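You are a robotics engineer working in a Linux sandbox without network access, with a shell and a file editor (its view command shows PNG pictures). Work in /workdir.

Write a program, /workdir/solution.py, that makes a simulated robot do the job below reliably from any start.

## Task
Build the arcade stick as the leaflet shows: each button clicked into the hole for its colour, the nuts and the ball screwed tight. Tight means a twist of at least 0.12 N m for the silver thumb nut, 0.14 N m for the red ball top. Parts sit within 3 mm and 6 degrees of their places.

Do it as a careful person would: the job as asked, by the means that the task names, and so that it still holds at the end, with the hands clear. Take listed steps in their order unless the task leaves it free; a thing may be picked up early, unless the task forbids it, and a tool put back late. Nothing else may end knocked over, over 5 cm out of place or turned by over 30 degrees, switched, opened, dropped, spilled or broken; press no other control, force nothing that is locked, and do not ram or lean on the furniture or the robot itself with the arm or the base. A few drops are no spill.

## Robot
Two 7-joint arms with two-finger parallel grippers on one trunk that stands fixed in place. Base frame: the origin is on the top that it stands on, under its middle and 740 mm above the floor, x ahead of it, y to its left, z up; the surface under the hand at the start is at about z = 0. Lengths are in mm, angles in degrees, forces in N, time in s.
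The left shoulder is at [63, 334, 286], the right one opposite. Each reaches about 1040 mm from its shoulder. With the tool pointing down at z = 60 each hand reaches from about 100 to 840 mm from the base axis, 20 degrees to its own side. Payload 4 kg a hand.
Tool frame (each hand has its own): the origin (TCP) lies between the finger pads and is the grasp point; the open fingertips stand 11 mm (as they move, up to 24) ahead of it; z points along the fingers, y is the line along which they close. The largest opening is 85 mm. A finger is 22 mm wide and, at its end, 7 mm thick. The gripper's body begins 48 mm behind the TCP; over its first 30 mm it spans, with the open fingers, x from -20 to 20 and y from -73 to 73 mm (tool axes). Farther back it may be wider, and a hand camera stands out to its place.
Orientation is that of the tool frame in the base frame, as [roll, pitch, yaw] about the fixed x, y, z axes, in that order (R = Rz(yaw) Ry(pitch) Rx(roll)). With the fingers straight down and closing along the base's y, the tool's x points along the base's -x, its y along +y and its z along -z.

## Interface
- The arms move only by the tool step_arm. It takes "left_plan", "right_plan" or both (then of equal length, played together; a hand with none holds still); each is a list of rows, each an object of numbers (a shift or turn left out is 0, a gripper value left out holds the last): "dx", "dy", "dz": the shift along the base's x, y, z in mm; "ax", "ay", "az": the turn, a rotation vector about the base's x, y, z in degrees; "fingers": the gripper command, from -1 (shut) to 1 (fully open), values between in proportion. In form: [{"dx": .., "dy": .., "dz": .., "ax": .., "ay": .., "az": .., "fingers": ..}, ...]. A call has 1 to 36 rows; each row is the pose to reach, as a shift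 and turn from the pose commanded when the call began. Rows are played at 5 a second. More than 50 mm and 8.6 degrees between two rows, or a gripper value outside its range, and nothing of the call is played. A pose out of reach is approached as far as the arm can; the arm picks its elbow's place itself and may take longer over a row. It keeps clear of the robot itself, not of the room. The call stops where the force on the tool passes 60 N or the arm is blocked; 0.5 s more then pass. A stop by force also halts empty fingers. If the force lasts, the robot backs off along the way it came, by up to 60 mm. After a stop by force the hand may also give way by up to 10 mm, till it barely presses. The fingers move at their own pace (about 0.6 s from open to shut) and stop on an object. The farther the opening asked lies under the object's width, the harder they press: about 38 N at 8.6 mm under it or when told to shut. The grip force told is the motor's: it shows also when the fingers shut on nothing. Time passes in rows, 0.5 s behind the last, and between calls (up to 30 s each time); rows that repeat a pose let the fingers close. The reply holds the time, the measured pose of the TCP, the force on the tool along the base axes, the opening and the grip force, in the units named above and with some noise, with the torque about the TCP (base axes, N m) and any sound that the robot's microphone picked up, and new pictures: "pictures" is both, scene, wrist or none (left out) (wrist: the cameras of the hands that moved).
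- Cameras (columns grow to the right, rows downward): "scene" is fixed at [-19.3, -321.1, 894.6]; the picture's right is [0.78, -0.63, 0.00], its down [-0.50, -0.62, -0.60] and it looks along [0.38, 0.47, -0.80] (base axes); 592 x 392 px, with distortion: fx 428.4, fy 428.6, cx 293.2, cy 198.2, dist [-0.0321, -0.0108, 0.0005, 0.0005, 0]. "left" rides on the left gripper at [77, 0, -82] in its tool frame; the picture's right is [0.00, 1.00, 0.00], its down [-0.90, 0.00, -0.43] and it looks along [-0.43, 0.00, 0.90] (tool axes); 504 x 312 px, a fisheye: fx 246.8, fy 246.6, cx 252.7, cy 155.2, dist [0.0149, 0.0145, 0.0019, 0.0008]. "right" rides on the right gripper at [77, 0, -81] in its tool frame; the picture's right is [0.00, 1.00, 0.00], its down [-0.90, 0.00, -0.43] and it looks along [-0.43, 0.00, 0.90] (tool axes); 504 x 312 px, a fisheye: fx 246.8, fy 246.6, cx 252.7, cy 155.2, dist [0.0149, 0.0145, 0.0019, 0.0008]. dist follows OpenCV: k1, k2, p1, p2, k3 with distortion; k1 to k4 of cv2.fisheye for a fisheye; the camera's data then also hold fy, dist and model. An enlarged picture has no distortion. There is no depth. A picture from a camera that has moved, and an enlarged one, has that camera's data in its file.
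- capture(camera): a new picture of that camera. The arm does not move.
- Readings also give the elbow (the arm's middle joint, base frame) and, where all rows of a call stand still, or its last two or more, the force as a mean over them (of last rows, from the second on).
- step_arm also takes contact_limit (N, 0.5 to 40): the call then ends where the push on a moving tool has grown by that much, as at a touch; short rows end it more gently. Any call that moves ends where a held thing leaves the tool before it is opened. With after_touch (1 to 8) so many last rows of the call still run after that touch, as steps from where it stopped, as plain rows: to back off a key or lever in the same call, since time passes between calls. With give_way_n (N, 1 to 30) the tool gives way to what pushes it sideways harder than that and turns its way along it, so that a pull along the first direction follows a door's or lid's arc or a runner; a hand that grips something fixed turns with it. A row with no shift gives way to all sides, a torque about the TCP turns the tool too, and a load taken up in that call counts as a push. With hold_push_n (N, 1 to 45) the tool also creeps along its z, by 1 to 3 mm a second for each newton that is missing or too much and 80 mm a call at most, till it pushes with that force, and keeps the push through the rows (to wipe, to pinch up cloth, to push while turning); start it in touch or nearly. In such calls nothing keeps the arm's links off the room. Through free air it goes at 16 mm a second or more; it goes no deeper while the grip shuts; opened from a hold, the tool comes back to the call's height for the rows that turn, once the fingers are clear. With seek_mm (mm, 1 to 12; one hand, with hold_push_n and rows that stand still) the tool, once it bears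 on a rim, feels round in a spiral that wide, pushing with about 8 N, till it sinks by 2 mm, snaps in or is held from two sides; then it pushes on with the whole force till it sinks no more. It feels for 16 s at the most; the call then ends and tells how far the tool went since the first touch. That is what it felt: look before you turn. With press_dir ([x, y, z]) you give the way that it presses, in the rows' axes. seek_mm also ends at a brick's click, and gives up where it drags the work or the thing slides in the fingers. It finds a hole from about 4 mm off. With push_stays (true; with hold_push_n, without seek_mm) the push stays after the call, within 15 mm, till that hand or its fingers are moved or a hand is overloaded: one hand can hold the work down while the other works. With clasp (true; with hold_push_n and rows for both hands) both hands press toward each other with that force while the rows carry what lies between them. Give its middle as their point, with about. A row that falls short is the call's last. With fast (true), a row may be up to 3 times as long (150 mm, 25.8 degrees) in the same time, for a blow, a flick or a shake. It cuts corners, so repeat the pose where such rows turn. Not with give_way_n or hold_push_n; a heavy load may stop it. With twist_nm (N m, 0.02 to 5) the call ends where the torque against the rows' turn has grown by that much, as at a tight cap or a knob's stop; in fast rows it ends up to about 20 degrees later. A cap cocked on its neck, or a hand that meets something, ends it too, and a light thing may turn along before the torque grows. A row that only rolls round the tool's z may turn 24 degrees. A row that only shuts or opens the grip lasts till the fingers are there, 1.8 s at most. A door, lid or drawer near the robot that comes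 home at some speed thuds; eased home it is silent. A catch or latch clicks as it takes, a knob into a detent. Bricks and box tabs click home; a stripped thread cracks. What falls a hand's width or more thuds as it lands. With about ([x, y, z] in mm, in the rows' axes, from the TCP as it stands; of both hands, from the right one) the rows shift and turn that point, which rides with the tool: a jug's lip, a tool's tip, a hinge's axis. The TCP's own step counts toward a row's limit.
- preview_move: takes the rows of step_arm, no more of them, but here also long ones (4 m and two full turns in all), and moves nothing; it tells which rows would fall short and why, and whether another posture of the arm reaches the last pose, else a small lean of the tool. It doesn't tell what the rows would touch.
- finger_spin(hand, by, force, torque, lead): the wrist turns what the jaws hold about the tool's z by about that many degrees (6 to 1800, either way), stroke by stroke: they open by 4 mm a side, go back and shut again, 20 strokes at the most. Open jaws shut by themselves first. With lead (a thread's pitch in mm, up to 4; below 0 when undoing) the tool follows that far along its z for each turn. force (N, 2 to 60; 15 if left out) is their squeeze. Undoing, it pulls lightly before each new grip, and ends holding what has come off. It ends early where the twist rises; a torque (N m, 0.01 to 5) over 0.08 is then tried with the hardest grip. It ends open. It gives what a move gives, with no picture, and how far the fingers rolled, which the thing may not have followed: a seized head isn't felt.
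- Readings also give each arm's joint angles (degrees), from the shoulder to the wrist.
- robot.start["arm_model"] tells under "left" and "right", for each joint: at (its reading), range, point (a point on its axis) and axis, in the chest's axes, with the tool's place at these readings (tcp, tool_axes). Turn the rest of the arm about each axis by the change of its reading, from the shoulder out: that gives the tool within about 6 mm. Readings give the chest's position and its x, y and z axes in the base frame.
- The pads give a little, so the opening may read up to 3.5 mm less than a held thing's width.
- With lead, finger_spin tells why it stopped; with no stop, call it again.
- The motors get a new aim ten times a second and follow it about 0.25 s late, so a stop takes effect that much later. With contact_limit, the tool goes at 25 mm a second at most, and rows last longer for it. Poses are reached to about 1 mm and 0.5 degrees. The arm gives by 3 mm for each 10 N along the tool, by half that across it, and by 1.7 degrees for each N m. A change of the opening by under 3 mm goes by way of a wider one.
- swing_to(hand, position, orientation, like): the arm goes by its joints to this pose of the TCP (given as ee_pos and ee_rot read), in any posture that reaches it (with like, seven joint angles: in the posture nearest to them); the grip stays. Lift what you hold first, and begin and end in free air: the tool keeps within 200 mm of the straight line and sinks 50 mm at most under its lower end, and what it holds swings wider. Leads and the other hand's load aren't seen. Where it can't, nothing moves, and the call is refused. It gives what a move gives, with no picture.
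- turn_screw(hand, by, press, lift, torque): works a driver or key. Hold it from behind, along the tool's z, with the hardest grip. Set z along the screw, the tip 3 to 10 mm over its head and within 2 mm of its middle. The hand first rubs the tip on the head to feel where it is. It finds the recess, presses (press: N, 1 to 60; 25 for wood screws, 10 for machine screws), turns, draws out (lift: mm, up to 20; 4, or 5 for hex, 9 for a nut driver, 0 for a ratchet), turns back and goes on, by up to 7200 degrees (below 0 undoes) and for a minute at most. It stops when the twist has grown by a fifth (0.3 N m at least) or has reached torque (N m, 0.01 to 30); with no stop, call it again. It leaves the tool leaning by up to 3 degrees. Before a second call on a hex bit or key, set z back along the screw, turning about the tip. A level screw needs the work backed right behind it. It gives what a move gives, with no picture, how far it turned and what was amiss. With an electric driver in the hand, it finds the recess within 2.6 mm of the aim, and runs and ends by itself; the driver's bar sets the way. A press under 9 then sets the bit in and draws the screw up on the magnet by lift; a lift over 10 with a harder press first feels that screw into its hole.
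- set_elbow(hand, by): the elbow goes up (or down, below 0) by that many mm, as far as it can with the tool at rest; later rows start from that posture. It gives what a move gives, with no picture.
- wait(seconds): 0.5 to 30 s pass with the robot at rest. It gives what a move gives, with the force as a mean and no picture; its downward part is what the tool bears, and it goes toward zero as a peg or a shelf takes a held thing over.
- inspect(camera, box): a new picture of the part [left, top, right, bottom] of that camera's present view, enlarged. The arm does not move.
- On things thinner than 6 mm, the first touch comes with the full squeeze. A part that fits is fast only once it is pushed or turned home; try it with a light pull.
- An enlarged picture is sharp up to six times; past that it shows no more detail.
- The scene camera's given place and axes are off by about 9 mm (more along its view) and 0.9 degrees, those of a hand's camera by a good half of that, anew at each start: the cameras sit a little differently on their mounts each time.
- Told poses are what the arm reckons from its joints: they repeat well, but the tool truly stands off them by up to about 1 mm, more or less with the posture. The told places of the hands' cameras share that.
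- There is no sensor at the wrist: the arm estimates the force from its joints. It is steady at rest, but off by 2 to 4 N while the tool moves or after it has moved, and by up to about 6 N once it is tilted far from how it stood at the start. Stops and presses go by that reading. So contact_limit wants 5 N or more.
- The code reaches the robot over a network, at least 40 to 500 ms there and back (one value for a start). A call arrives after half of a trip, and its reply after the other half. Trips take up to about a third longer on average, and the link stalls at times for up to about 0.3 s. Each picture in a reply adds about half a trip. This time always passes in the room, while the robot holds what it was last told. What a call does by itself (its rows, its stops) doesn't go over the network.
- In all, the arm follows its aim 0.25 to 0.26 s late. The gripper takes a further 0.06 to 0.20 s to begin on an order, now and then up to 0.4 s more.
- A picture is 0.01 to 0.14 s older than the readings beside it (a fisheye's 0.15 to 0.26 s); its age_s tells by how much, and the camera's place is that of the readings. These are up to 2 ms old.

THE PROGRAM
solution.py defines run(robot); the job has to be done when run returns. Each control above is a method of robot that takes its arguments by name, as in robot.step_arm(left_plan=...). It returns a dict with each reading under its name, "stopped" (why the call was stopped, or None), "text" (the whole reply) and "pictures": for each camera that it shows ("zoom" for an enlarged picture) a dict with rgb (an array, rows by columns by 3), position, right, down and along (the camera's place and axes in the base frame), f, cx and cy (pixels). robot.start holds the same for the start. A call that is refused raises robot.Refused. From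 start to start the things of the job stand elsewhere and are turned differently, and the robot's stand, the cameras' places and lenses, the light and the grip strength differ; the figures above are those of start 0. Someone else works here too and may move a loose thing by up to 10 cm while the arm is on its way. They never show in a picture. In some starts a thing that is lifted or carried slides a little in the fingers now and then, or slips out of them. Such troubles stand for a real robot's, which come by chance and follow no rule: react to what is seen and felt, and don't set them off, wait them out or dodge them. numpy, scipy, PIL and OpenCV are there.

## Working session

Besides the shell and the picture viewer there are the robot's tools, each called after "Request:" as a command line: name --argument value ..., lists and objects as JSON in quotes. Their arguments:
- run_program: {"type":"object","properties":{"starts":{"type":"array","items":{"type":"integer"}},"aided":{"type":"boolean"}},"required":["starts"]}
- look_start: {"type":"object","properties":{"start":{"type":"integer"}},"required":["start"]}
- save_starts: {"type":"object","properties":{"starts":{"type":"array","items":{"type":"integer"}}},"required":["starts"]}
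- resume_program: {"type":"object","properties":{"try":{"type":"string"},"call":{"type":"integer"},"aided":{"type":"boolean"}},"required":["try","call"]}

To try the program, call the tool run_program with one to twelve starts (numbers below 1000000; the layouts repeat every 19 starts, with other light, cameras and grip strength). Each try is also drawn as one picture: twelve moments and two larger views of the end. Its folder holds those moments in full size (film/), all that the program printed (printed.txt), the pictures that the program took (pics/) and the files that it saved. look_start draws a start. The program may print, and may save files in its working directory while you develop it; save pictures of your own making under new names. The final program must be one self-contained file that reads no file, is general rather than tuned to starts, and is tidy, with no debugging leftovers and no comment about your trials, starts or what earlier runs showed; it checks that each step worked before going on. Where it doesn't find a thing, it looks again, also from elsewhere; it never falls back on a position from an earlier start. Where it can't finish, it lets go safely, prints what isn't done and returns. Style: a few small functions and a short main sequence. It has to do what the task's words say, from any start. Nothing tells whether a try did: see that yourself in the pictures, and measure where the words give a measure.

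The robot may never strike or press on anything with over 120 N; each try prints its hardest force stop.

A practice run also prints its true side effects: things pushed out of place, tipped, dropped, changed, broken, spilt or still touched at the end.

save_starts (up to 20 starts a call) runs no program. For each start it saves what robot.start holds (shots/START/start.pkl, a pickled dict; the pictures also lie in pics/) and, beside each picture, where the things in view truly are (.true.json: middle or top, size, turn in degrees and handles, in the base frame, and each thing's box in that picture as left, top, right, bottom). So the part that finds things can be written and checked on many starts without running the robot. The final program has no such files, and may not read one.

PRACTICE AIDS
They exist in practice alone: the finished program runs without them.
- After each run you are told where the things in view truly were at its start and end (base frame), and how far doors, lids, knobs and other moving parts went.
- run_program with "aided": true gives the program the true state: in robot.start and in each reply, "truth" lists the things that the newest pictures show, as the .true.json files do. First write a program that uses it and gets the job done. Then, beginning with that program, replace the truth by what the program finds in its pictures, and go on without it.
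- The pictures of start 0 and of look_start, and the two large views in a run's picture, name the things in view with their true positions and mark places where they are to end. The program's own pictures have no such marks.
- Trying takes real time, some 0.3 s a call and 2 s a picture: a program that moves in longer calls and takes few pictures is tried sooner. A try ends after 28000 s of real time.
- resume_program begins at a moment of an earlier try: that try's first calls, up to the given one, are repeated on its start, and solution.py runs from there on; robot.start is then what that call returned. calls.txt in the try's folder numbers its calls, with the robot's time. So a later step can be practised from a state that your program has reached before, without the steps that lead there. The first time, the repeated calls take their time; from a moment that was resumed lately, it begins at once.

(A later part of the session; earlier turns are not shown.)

```bash
cd /workdir; ls; ls dev tmp runs; cat dev/mk.sh; cat dev/s1_geometry.py dev/s2_view.py dev/s3_kit.py
```

```text
__pycache__
dev
pics
runs
shots
solution.py
start0
tmp
dev:
base.py
base2.py
debug.py
e1.py
e2.py
e3.py
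e4.py
e5.py
e6.py
fit0.py
lib.py
mk.sh
mont.py
s1_geometry.py
s2_view.py
s3_kit.py
s5_hand.py
vis0.py

runs:
002_start1
003_start0
004_start0
005_start0
006_start0
007_start10
007_start3
007_start9
008_start0
009_start0
010_start0
011_start0
012_start0
013_start0
014_start19
014_start20
014_start21
014_start22
014_start23
014_start24
014_start25
014_start26
014_start27
014_start28
014_start29
014_start30
015_start0

tmp:
a.png
cal.py
g.py
sheet.py
sheet0.png
sheet1.png
sheet2.png
sheet3.png
t1.py
#!/bin/bash
cd /workdir; cat dev/s[0-9]_*.py "$@" dev/debug.py > solution.py; python3 -m py_compile solution.py
"""Builds the arcade stick as its leaflet shows. Lengths are in mm, angles in degrees."""
from collections import namedtuple

import cv2
import numpy as np
from scipy.ndimage import gaussian_filter1d
from scipy.optimize import least_squares
from scipy.spatial.transform import Rotation

UP = np.array([0.0, 0.0, 1.0])


class Unfinished(Exception):
    """The job cannot be carried on."""


# ---------------------------------------------------------------- geometry

def frame(shift=(0, 0, 0), turn=(0, 0, 0)):
    """The 4 x 4 pose with this shift and rotation vector."""
    pose = np.eye(4)
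    pose[:3, :3] = Rotation.from_rotvec(turn, degrees=True).as_matrix()
    pose[:3, 3] = shift
    return pose


def apply(pose, points):
    return np.asarray(points, float) @ pose[:3, :3].T + pose[:3, 3]


def turn_of(pose):
    return Rotation.from_matrix(pose[:3, :3]).as_rotvec(degrees=True)


def bearing(vector):
    return np.degrees(np.arctan2(vector[1], vector[0]))


def towards(angle):
    return np.array([np.cos(np.radians(angle)), np.sin(np.radians(angle)), 0.0])


def wrap(angle):
    return (angle + 180) % 360 - 180


def unit(vectors):
    return vectors / (np.linalg.norm(vectors, axis=-1, keepdims=True) + 1e-9)


def gap(a, b):
    """Distance in the plane of the table."""
    return float(np.hypot(a[0] - b[0], a[1] - b[1]))


def tool_pose(point, heading):
    """Fingers straight down; the hand camera looks towards the heading."""
    return frame(point, (0, 0, heading)) @ frame(turn=(0, 180, 0))


def heading_of(pose):
    return bearing(pose[:3, 1]) - 90


# An outline has one row for each point: its place, its tangent (the outside lies to
# the right), and +1 or -1 where the outside is known to be the brighter or darker side.

def rim(centre, radius, contrast=0, count=32):
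    angles = np.linspace(0, 2 * np.pi, count, endpoint=False)
    out = np.c_[np.cos(angles), np.sin(angles), np.zeros(count)]
    return np.c_[np.add(centre, radius * out), np.cross(UP, out), np.full(count, contrast)]


def flanks(eye, x, y, radius, low, high, contrast=0, count=6):
    """The two sides of an upright cylinder as seen from the eye."""
    axis = np.c_[np.full(count, x), np.full(count, y), np.linspace(low, high, count)]
    right = unit(np.cross([x - eye[0], y - eye[1], 0], UP))
    return np.vstack([np.c_[axis + side * radius * right, np.tile(side * UP, (count, 1)),
                            np.full(count, contrast)] for side in (1, -1)])


def moved(pose, outline):
    return np.c_[apply(pose, outline[:, :3]), outline[:, 3:6] @ pose[:3, :3].T, outline[:, 6]]



def turned_shape(stack, bore=0.0):
    """The shape of a stack of upright cylinders (radius, low, high): its outline as an eye sees it."""
    def shape(eye):
        outline = np.vstack([rim((0, 0, z), radius) for radius, *ends in stack for z in ends]
                            + [flanks(eye, 0, 0, radius, low + 1, high - 1, 0, int(high - low) // 3)
                               for radius, low, high in stack])
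        ray = eye - outline[:, :3]
        nearest = -(outline[:, :2] * ray[:, :2]).sum(1) / (ray[:, :2] ** 2).sum(1)
        seen = np.ones(len(outline), bool)
        for radius, low, high in stack:
            first, last = (np.maximum((z - outline[:, 2]) / ray[:, 2], 0) for z in (low, high))
            passes = outline[:, :2] + np.clip(nearest, first, last)[:, None] * ray[:, :2]
            seen &= (last == first) | (np.linalg.norm(passes, axis=1) > radius - 0.1)
        return np.vstack([outline[seen], rim((0, 0, stack[-1][2]), bore, -1, 16 if bore else 0)])
    return shape


def ball_shape(radius):
    def shape(eye):
        sight = eye - radius * UP
        share = radius / np.linalg.norm(sight)
        facing = frame(radius * UP, Rotation.align_vectors(sight, UP)[0].as_rotvec(degrees=True))
        return moved(facing, rim(share * radius * UP, radius * np.sqrt(1 - share ** 2), 0, 48))
    return shape

# ---------------------------------------------------------------- pictures

def told_pose(picture):
    pose = frame(picture["position"])
    axes = np.c_[picture["right"], picture["down"], picture["along"]]
    pose[:3, :3] = Rotation.from_matrix(axes).as_matrix()
    return pose


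class View:
    """An enlarged picture and the pose of the camera that took it."""

    def __init__(self, picture, mount):
        self.told = told_pose(picture)
        self.pose = self.told @ mount
        self.focal, self.middle = picture["f"], np.array([picture["cx"], picture["cy"]])
        self.rgb = picture["rgb"]
        self.image = cv2.GaussianBlur(np.sqrt(self.rgb.astype(np.float32) / 255), (0, 0), 0.8)

    @property
    def eye(self):
        return self.pose[:3, 3]

    @property
    def tool(self):
        return self.told @ np.linalg.inv(CAMERA_IN_TOOL)

    def pixels(self, points):
        local = (points - self.eye) @ self.pose[:3, :3]
        return self.middle + self.focal * local[..., :2] / np.maximum(local[..., 2:], 1e-3)

    def support(self, outline, shifts, grain):
        """How well the picture's edges follow the outline at each shift (up to 1); NaN out of sight."""
        scale = min(1.0, np.linalg.norm(outline[:, :3].mean(0) + shifts.mean(0) - self.eye) / self.focal / grain)
        image = cv2.GaussianBlur(self.image, (0, 0), 0.6 / scale)
        dx, dy = (cv2.Sobel(image, cv2.CV_32F, i, 1 - i, scale=1 / (8 * scale)) for i in (1, 0))
        field = np.dstack([(dx * dx - dy * dy).sum(2), (2 * dx * dy).sum(2)])
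        field /= (dx * dx + dy * dy).sum(2, keepdims=True) + 0.012 ** 2
        scores = []
        for some in np.array_split(shifts, len(shifts) // 4000 + 1):
            points = some[:, None] + outline[:, :3]
            start = self.pixels(points)
            x, y = np.moveaxis(unit(self.pixels(points + outline[:, 3:6]) - start), 2, 0)
            fit = (sample(field, start) * np.dstack([y * y - x * x, -2 * x * y])).sum(2)
            seen = np.isfinite(fit).mean(1)
            scores.append(np.where(seen > 0.6, np.nan_to_num(fit).mean(1) / np.maximum(seen, 0.9), np.nan))
        return np.concatenate(scores)

    def edges(self, outline, reach):
        """For each outline point: the best edge within reach, its normal, and whether it is clear."""
        start = self.pixels(outline[:, :3])
        along = unit(self.pixels(outline[:, :3] + 0.1 * outline[:, 3:6]) - start)
        normal = np.c_[-along[:, 1], along[:, 0]]
        span = max(2.5, reach * self.focal / np.linalg.norm(outline[:, :3].mean(0) - self.eye))
        steps = np.arange(-int(2 * span) - 1, int(2 * span) + 2) / 2
        profile = sample(self.image, start[:, None] + steps[:, None] * normal[:, None])
        slope = gaussian_filter1d(profile, 1.0, axis=1, order=1, mode="nearest")
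        contrast = outline[:, 6:]
        power = np.where(contrast != 0, contrast * slope.sum(2), np.abs(slope).sum(2))
        seen = np.isfinite(power).all(1)
        power = np.nan_to_num(power)
        best = (power * (1 - 0.5 * (steps / span) ** 2))[:, 1:-1].argmax(1) + 1
        before, peak, after = (power[np.arange(len(best)), best + i] for i in (-1, 0, 1))
        between = np.clip(0.5 * (before - after) / np.minimum(before - 2 * peak + after, -1e-9), -1, 1)
        found = start + (steps[best] + between / 2)[:, None] * normal
        return found, normal, seen & (peak > 0.012) & (np.abs(between) < 1), seen


def sample(image, pixels, outside=np.nan):
    pixels = pixels.astype(np.float32)
    return cv2.remap(image, pixels[..., 0], pixels[..., 1], cv2.INTER_LINEAR,
                     borderMode=cv2.BORDER_CONSTANT, borderValue=(outside,) * 4)


def outline_in(view, shape, pose):
    return shape(apply(np.linalg.inv(pose), view.eye))


FLAT, FREE = (0, 1, 5), (0, 1, 2, 3, 4, 5)


def align(views, shape, pose, free, reaches, mount=None):
    """Fits a shape's pose to the pictures' edges along the free axes; also the camera's mount, if given.

    Returns the pose, the mount and the share of the outline that lies on edges.
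    """
    for reach in reaches:
        matches, total = [], 0
        for view in views:
            outline = outline_in(view, shape, pose)
            found, normal, clear, seen = view.edges(moved(pose, outline), reach)
            matches.append((view, outline[clear, :3], found[clear], normal[clear]))
            total += seen.sum()

        def update(change):
            step = np.zeros(6)
            step[list(free)] = change[:len(free)]
            new_mount = None if mount is None else mount @ frame(change[-6:-3], change[-3:])
            return pose @ frame(step[:3], step[3:]), new_mount

        def misses(change):
            new_pose, new_mount = update(change)
            for view in views if mount is not None else ():
                view.pose = view.told @ new_mount
            return np.concatenate([((view.pixels(apply(new_pose, points)) - found) * normal).sum(1)
                                   for view, points, found, normal in matches] + [0.05 * change])

        count = len(free) + (0 if mount is None else 6)
        change = least_squares(misses, np.zeros(count), loss="cauchy", f_scale=max(1.0, reach)).x
        error = np.abs(misses(change)[:-count])
        pose, mount = update(change)
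    near = max(1.2, 0.5 * views[0].focal / np.linalg.norm(pose[:3, 3] - views[0].eye))
    return pose, mount, (error < near).sum() / max(total, 1)


def grid(reach, step):
    x, y = np.meshgrid(*[np.arange(-reach, reach + step / 2, step)] * 2)
    return np.c_[x.ravel(), y.ravel(), np.zeros(x.size)]


def search_near(views, shape, pose, shifts, grain, yaws=(0,)):
    """The best of these shifts and turns of a shape's pose, and its support."""
    best = (pose, -1.0)
    for yaw in yaws:
        turned = pose @ frame(turn=(0, 0, yaw))
        scores = np.array([view.support(moved(turned, outline_in(view, shape, turned)), shifts, grain)
                           for view in views])
        score = np.nansum(scores, 0) / np.maximum(np.isfinite(scores).sum(0), 1)
        if score.max() > best[1]:
            best = (frame(shifts[score.argmax()]) @ turned, score.max())
    return best


def search_plate(view, drawing, height):
    """Where a drawing of a flat thing (2 mm a pixel) best matches the picture, and how well."""
    centre = view.eye + view.pose[:3, 2] * (view.eye[2] - height) / -view.pose[2, 2]
    u, v = np.meshgrid(*[np.arange(-480, 480, 2.0)] * 2)
    best = (-1, None)
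    for yaw in range(0, 360, 3):
        plane = frame(centre, (0, 0, yaw))
        flat = sample(view.image, view.pixels(apply(plane, np.dstack([u, v, 0 * u]))), 0.5)
        scores = cv2.matchTemplate(flat + 1e-3 * np.sin(u, dtype=np.float32)[..., None], drawing, cv2.TM_CCOEFF_NORMED)
        _, score, _, corner = cv2.minMaxLoc(scores)
        if score > best[0]:
            x, y = 2 * np.array(corner) + drawing.shape[1::-1] - 481
            best = (score, plane @ frame((x, y, 0)))
    return best[1], best[0]


# ---------------------------------------------------------------- the kit
# Places are given in the frame of the panel's top face, with the lever towards -x.

LEVER = (-80, -8)
STUDS = [(x, y) for x in (-111, 111) for y in (-71, 71)]
HOLES = {"black": [(x, 62) for x in (-60, -20, 20, 60)],
         "red": [(-20, 6), (-20, -35)], "yellow": [(20, 18), (20, -23)],
         "green": [(60, 18), (60, -23)], "blue": [(100, 12), (100, -29)]}
BORES = ([(*hole, 12 if colour == "black" else 15) for colour in HOLES for hole in HOLES[colour]]
         + [(*LEVER, 12)] + [(*stud, 3) for stud in STUDS])
PANEL_ON_RAILS, PANEL_ON_CASE, PANEL_THICKNESS = 18.0, 52.0, 4.0


def sides(x, y, z, half_x, half_y, contrast):
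    """The four straight sides of a level rectangle."""
    return [moved(frame((x, y, z), (0, 0, yaw)),
                  np.array([[t, -half, 0, 1, 0, 0, contrast] for t in np.linspace(10 - run, run - 10, 16)]))
            for yaw, run, half in ((0, half_x, half_y), (90, half_y, half_x),
                                   (180, half_x, half_y), (270, half_y, half_x))]


def panel_shape(eye):
    return np.vstack([rim((x, y, 0), radius - 0.2, 1, 24) for x, y, radius in BORES])


def case_shape(eye):
    studs = [flanks(eye, x, y, 2.5, -0.5, 8.5, -1, 8) for x, y in STUDS]
    return np.vstack(studs + [flanks(eye, *LEVER, 4.5, 7, 29), flanks(eye, *LEVER, 2.9, 35, 40)])


def case_outline(eye):
    rims = sides(0, 0, -PANEL_THICKNESS, 125, 85, 0)
    return np.vstack(rims + sides(40, -5, -43.7, 65, 42, 0) + sides(*LEVER, -13, 31, 31, 0))


def drawings():
    """Rough top views of the panel and the case on the table, for searching."""
    x, y = np.meshgrid(np.arange(-133, 134, 2), np.arange(-93, 94, 2))
    plate = (abs(x) < 125) & (abs(y) < 85)
    panel, case = np.empty((2, *x.shape, 3), np.float32)
    panel[:], case[:] = (0.55, 0.5, 0.45), (0.7, 0.6, 0.52)
    panel[plate], case[plate] = 0.9, 0.42
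    for hole_x, hole_y, radius in BORES:
        panel[np.hypot(x - hole_x, y - hole_y) < radius] = 0.45
    case[(abs(x - 36) < 59) & (abs(y + 4) < 38)] = (0.42, 0.68, 0.52)
    case[(abs(x - LEVER[0]) < 30) & (abs(y - LEVER[1]) < 30)] = 0.62
    return panel, case
```

```bash
cd /workdir; cat dev/s5_hand.py dev/debug.py dev/lib.py; cat tmp/t1.py
```

```text
# ---------------------------------------------------------------- arms

SIDE = {"left": 1, "right": -1}
CRUISE = 150.0          # a height of the TCP at which anything held clears the work
WRIST_RANGE = 160.0
CAMERA_IN_TOOL = frame((76.8, 0, -82.1), (0, -25.5, 0)) @ frame(turn=(0, 0, 90))


def tip_reach(opening):
    """How far the fingertips stand ahead of the TCP; the fingers swing on parallel links."""
    return np.sqrt(57.0 ** 2 - (opening / 2 - 5.5) ** 2) - 33.0


class Hand:
    """One arm with its gripper and camera. Both hands share one dict of readings."""

    def __init__(self, robot, name, readings):
        self.robot, self.name, self.readings = robot, name, readings
        self.shoulder = np.array(robot.start["arm_model"][name]["point"][0])
        self.lens = robot.start["pictures"][name]
        self.aim = self.pose
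        self.mount = np.eye(4)
        self.parked = False

    def call(self, tool, **arguments):
        reply = getattr(self.robot, tool)(**arguments)
        self.readings.update(reply)
        return reply

    def read(self, what):
        return self.readings[f"{self.name}_{what}"]

    @property
    def pose(self):
        pose = frame(self.read("ee_pos"))
        pose[:3, :3] = Rotation.from_euler("xyz", self.read("ee_rot"), degrees=True).as_matrix()
        return pose

    @property
    def point(self):
        return self.pose[:3, 3]

    @property
    def opening(self):
        return self.read("gripper_width")

    def wrist(self, point, heading):
        """The last joint's angle, anticlockwise from above, with the elbow upright."""
        return wrap(heading - bearing(np.subtract(point, self.shoulder)) - 180)

    def heading(self, point, wrist):
        return wrap(wrist + bearing(np.subtract(point, self.shoulder)) + 180)

    def rows_to(self, goal, step):
        """Rows along a straight line; the wrist turns the way round that its range allows."""
        start = self.aim
        shift = goal[:3, 3] - start[:3, 3]
        swept = wrap(self.heading(goal[:3, 3], 0) - self.heading(start[:3, 3], 0))
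        wrist_now = -SIDE[self.name] * self.read("joint angles")[6]
        wanted = self.wrist(goal[:3, 3], heading_of(goal)) - wrist_now + swept
        roll = wanted + wrap(heading_of(goal) - heading_of(start) - wanted)
        lean = turn_of(frame(turn=(0, 0, -roll)) @ goal @ np.linalg.inv(start))
        count = int(max(np.linalg.norm(shift) / step, np.hypot(roll, np.linalg.norm(lean)) / 8.2)) + 1
        return [row(share * shift, turn_of(frame(turn=(0, 0, share * roll)) @ frame(turn=share * lean)))
                for share in np.arange(1, count + 1) / count]

    def play(self, rows, **options):
        """Plays rows and keeps track of the commanded pose, which is steadier than the readings."""
        reply = self.call("step_arm", **{f"{self.name}_plan": rows}, **options)
        last = [rows[-1].get(key, 0) for key in ("dx", "dy", "dz", "ax", "ay", "az")]
        aim = frame(self.aim[:3, 3] + last[:3], last[3:]) @ frame(turn=turn_of(self.aim))
        lag = np.linalg.inv(aim) @ self.pose
        followed = not reply["stopped"] and np.linalg.norm(lag[:3, 3]) < 2 and np.linalg.norm(turn_of(lag)) < 1
        self.aim = aim @ frame(0.3 * lag[:3, 3], 0.3 * turn_of(lag)) if followed else self.pose
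        return reply

    def move(self, goal, step=45.0, opening=None, **options):
        """Goes to a pose; returns whether the way was free."""
        while True:
            rows = self.rows_to(goal, step)
            if opening is not None:
                rows[0]["fingers"] = opening / 42.5 - 1
            if self.play(rows[:36], **options)["stopped"]:
                return False
            if len(rows) <= 36:
                return True

    def shift(self, by, **options):
        return self.move(frame(by) @ self.aim, **options)

    def grip(self, opening):
        self.play([{"fingers": opening / 42.5 - 1}])

    def raise_elbow(self):
        self.call("set_elbow", hand=self.name, by=300)

    def look(self, point, radius):
        """An enlarged picture of everything within the radius of a point."""
        x, y, z = apply(np.linalg.inv(self.pose @ CAMERA_IN_TOOL), point)
        off_axis = np.arctan2(np.hypot(x, y), z)
        middle = np.array([self.lens["cx"], self.lens["cy"]]) + self.lens["f"] * off_axis * unit(np.array([x, y]))
        return self.enlarge(middle, self.lens["f"] * np.arctan2(radius, np.linalg.norm([x, y, z])))

    def enlarge(self, middle, half):
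        size = np.array(self.lens["rgb"].shape[1::-1])
        middle = np.clip(middle, 20, size - 20)
        halves = np.minimum(max(half, 30), np.minimum(middle, size - middle))
        box = [int(round(edge)) for edge in (*(middle - halves), *(middle + halves))]
        return View(self.robot.inspect(camera=self.name, box=box)["pictures"]["zoom"], self.mount)


def row(shift=(0, 0, 0), turn=(0, 0, 0)):
    return dict(zip(("dx", "dy", "dz", "ax", "ay", "az"), map(float, (*shift, *turn))))


# ---- development only
import pickle as _pk, time as _tm, traceback as _tb
np.set_printoptions(suppress=True, linewidth=200, precision=2)
_SHOTS = []
_LOG = open('log.txt', 'w')
def log(*a): print(*a, file=_LOG, flush=True)
def xy(p): return np.round(np.r_[p[:3, 3], turn_of(p)], 2)
def st(h, tag=''):
    log(tag, h.name[0], 't', h.readings['time'], h.read('ee_pos'), h.read('ee_rot'), 'F', h.read('force'), 'T', h.read('torque'), 'w', h.opening, h.read('grip_force'), h.readings['stopped'] or '')
class _Spy:
    def __init__(s, robot): s.r = robot; s.start = robot.start; s.Refused = robot.Refused; s.n = 0; s.hands = {}; s.truth = None
    def __getattr__(s, name):
        def f(**kw):
            import sys
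            r = getattr(s.r, name)(**kw); s.n += 1
            fr = sys._getframe(1); chain = []
            while fr and len(chain) < 8:
                if fr.f_code.co_name not in ('call', 'play', '<listcomp>', 'enlarge', 'run', '_run', '<module>', '_run_code', '_run_module_as_main'): chain.append(fr.f_code.co_name)
                if fr.f_code.co_name in ('_run',): break
                fr = fr.f_back
            tag = '<'.join(chain[:3])
            if r.get('truth'): s.truth = r['truth']
            if name == 'inspect':
                p = dict(r['pictures']['zoom']); p['tag'] = tag; p['hand'] = kw['camera']; p['call'] = s.n
                h = s.hands.get(kw['camera'])
                if h: p['mount'] = h.mount.copy(); p['tool'] = h.pose; p['opening'] = h.opening
                p['jpg'] = cv2.imencode('.png', p.pop('rgb'))[1]
                _SHOTS.append(p); log('#%d shot %d' % (s.n, len(_SHOTS) - 1), tag)
            elif 'time' in r:
                h = kw.get('hand') or ('left' if 'left_plan' in kw else 'right' if 'right_plan' in kw else s.__dict__.get('lasth', 'left')); s.lasth = h
                std = ('time', 'stopped', 'text', 'pictures', 'truth', 'chest position', 'chest axes')
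                extra = {k: v for k, v in r.items() if k not in std and not k.startswith(('left_', 'right_')) and 'joints allow' not in k and not (name == 'set_elbow' and 'out of reach' in k)}
                if name != 'set_elbow' or extra: log('#%d' % s.n, tag, h[0], 't', r['time'], r[h + '_ee_pos'], r[h + '_ee_rot'], 'F', r[h + '_force'], 'w', r[h + '_gripper_width'], r[h + '_grip_force'], 'e', np.round(r[h + '_elbow']).astype(int).tolist(), 'j7', round(r[h + '_joint angles'][6]), (r['stopped'] or '')[:110], extra or '')
            return r
        return f
_hand_init = Hand.__init__
def _hi(self, robot, name, readings):
    _hand_init(self, robot, name, readings); robot.hands[name] = self
Hand.__init__ = _hi
_run = run
def run(robot):
    t0 = _tm.time()
    try: _run(_Spy(robot))
    except Exception:
        log(_tb.format_exc()); print(_tb.format_exc()[-600:])
    _pk.dump(_SHOTS, open('shots.pkl', 'wb')); log('real', _tm.time() - t0)
import glob, pickle, sys
for f in sorted(glob.glob('/workdir/dev/s[0-9]_*.py')): exec(compile(open(f).read(), f, 'exec'))
np.set_printoptions(suppress=True,linewidth=200,precision=2)
def load(n,f='shots.pkl'): return pickle.load(open(sorted(glob.glob('/workdir/runs/%s*'%n))[0]+'/'+f,'rb'))
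def draw(view,shape,pose,im=None,col=(0,255,255)):
    im=np.ascontiguousarray(view.rgb[:,:,::-1]) if im is None else im
    for u,v in view.pixels(moved(pose,outline_in(view,shape,pose))[:,:3]):
        if 0<=u<im.shape[1] and 0<=v<im.shape[0]: im[int(round(min(v,im.shape[0]-1))),int(round(min(u,im.shape[1]-1)))]=col
    return im
def mont(ims,cols,sz=504,out='/workdir/tmp/a.png'):
    ims=[cv2.resize(x,(sz,int(sz*x.shape[0]/x.shape[1])),interpolation=cv2.INTER_AREA) for x in ims]
    while len(ims)%cols: ims.append(np.zeros_like(ims[0]))
    cv2.imwrite(out,np.vstack([np.hstack(ims[k:k+cols]) for k in range(0,len(ims),cols)]))
def xy(p): return np.r_[p[:3,3],turn_of(p)]
_load=load
def load(n):
    S=_load(n)
    for p in S:
        if 'jpg' in p: p['rgb']=cv2.imdecode(p.pop('jpg'),1)
    return S
def V(p): return View(p,p['mount'])
import json,time
def truth(k):
    T=[]
    for f in glob.glob(f'/workdir/shots/{k%19}/pics/*.true.json'):
        for t in json.load(open(f))['things']:
            if not any(t['name']==u['name'] and t['centre']==u['centre'] for u in T): T.append(t)
    return T
exec(open('/workdir/dev/lib.py').read())
def near_shape(dr,cut):
    def shape(eye):
        out=[]
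        for x,y,r in BORES:
            if r<5: continue
            o=rim((x,y,0),r+dr,1,32); c=(unit(o[:,:2]-(x,y))*unit(eye[:2]-(x,y))).sum(1)
            out.append(o[c>cut])
        return np.vstack(out)
    return shape
sh=near_shape(-0.1,-0.1)
def calibrate(views, shape, pose):
    points=shape(np.array([0,0,1e3]))[:,:3]
    seen=[]
    for v in views:
        p,s=search_near([v],shape,pose,grid(24,2),2,range(-6,7,2))
        p,_,q=align([v],shape,p,(0,1,2,5),(2,1)); seen.append(v.pixels(apply(p,points)))
    def misses(c):
        for v in views: v.pose=v.told@frame(c[:3],c[3:6])
        p=pose@frame((c[6],c[7],0),(0,0,c[8]))
        return np.concatenate([(v.pixels(apply(p,points))-s).ravel() for v,s in zip(views,seen)]+[0.3*c[:6]])
    c=least_squares(misses,np.zeros(9)).x; misses(c)
    return align(views,shape,pose@frame((c[6],c[7],0),(0,0,c[8])),FLAT,(3,2,1,1),frame(c[:3],c[3:6]))
for k in (19,21,22,24,25,27,29,30):
    S=load('014_start%d'%k); t={t['name']:t for t in truth(k)}['button panel']
    vs=[View(S[i],np.eye(4)) for i in range(2,6)]
    p,m,q=calibrate(vs,sh,frame((t['centre'][0]+8,t['centre'][1]-9,18),(0,0,t['yaw']+2)))
    print(k,xy(p)[[0,1,5]]-[*t['centre'][:2],t['yaw']],xy(m),round(q,2))
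    out=[]
    for i in (1,2,3,4,5,8,9):
        v=View(S[i],m); p2,_,q=align([v],sh,p,(0,1,2,5),(3,2,1,1)); d=np.linalg.inv(p)@p2
        loc=v.tool[:3,:3].T@(p2[:3,3]-p[:3,3]); out.append('h%3.0f %5.1f %5.1f %5.1f'%(v.eye[2]-18,loc[0],loc[1],d[2,3]))
    print('   ',' |'.join(out))
```

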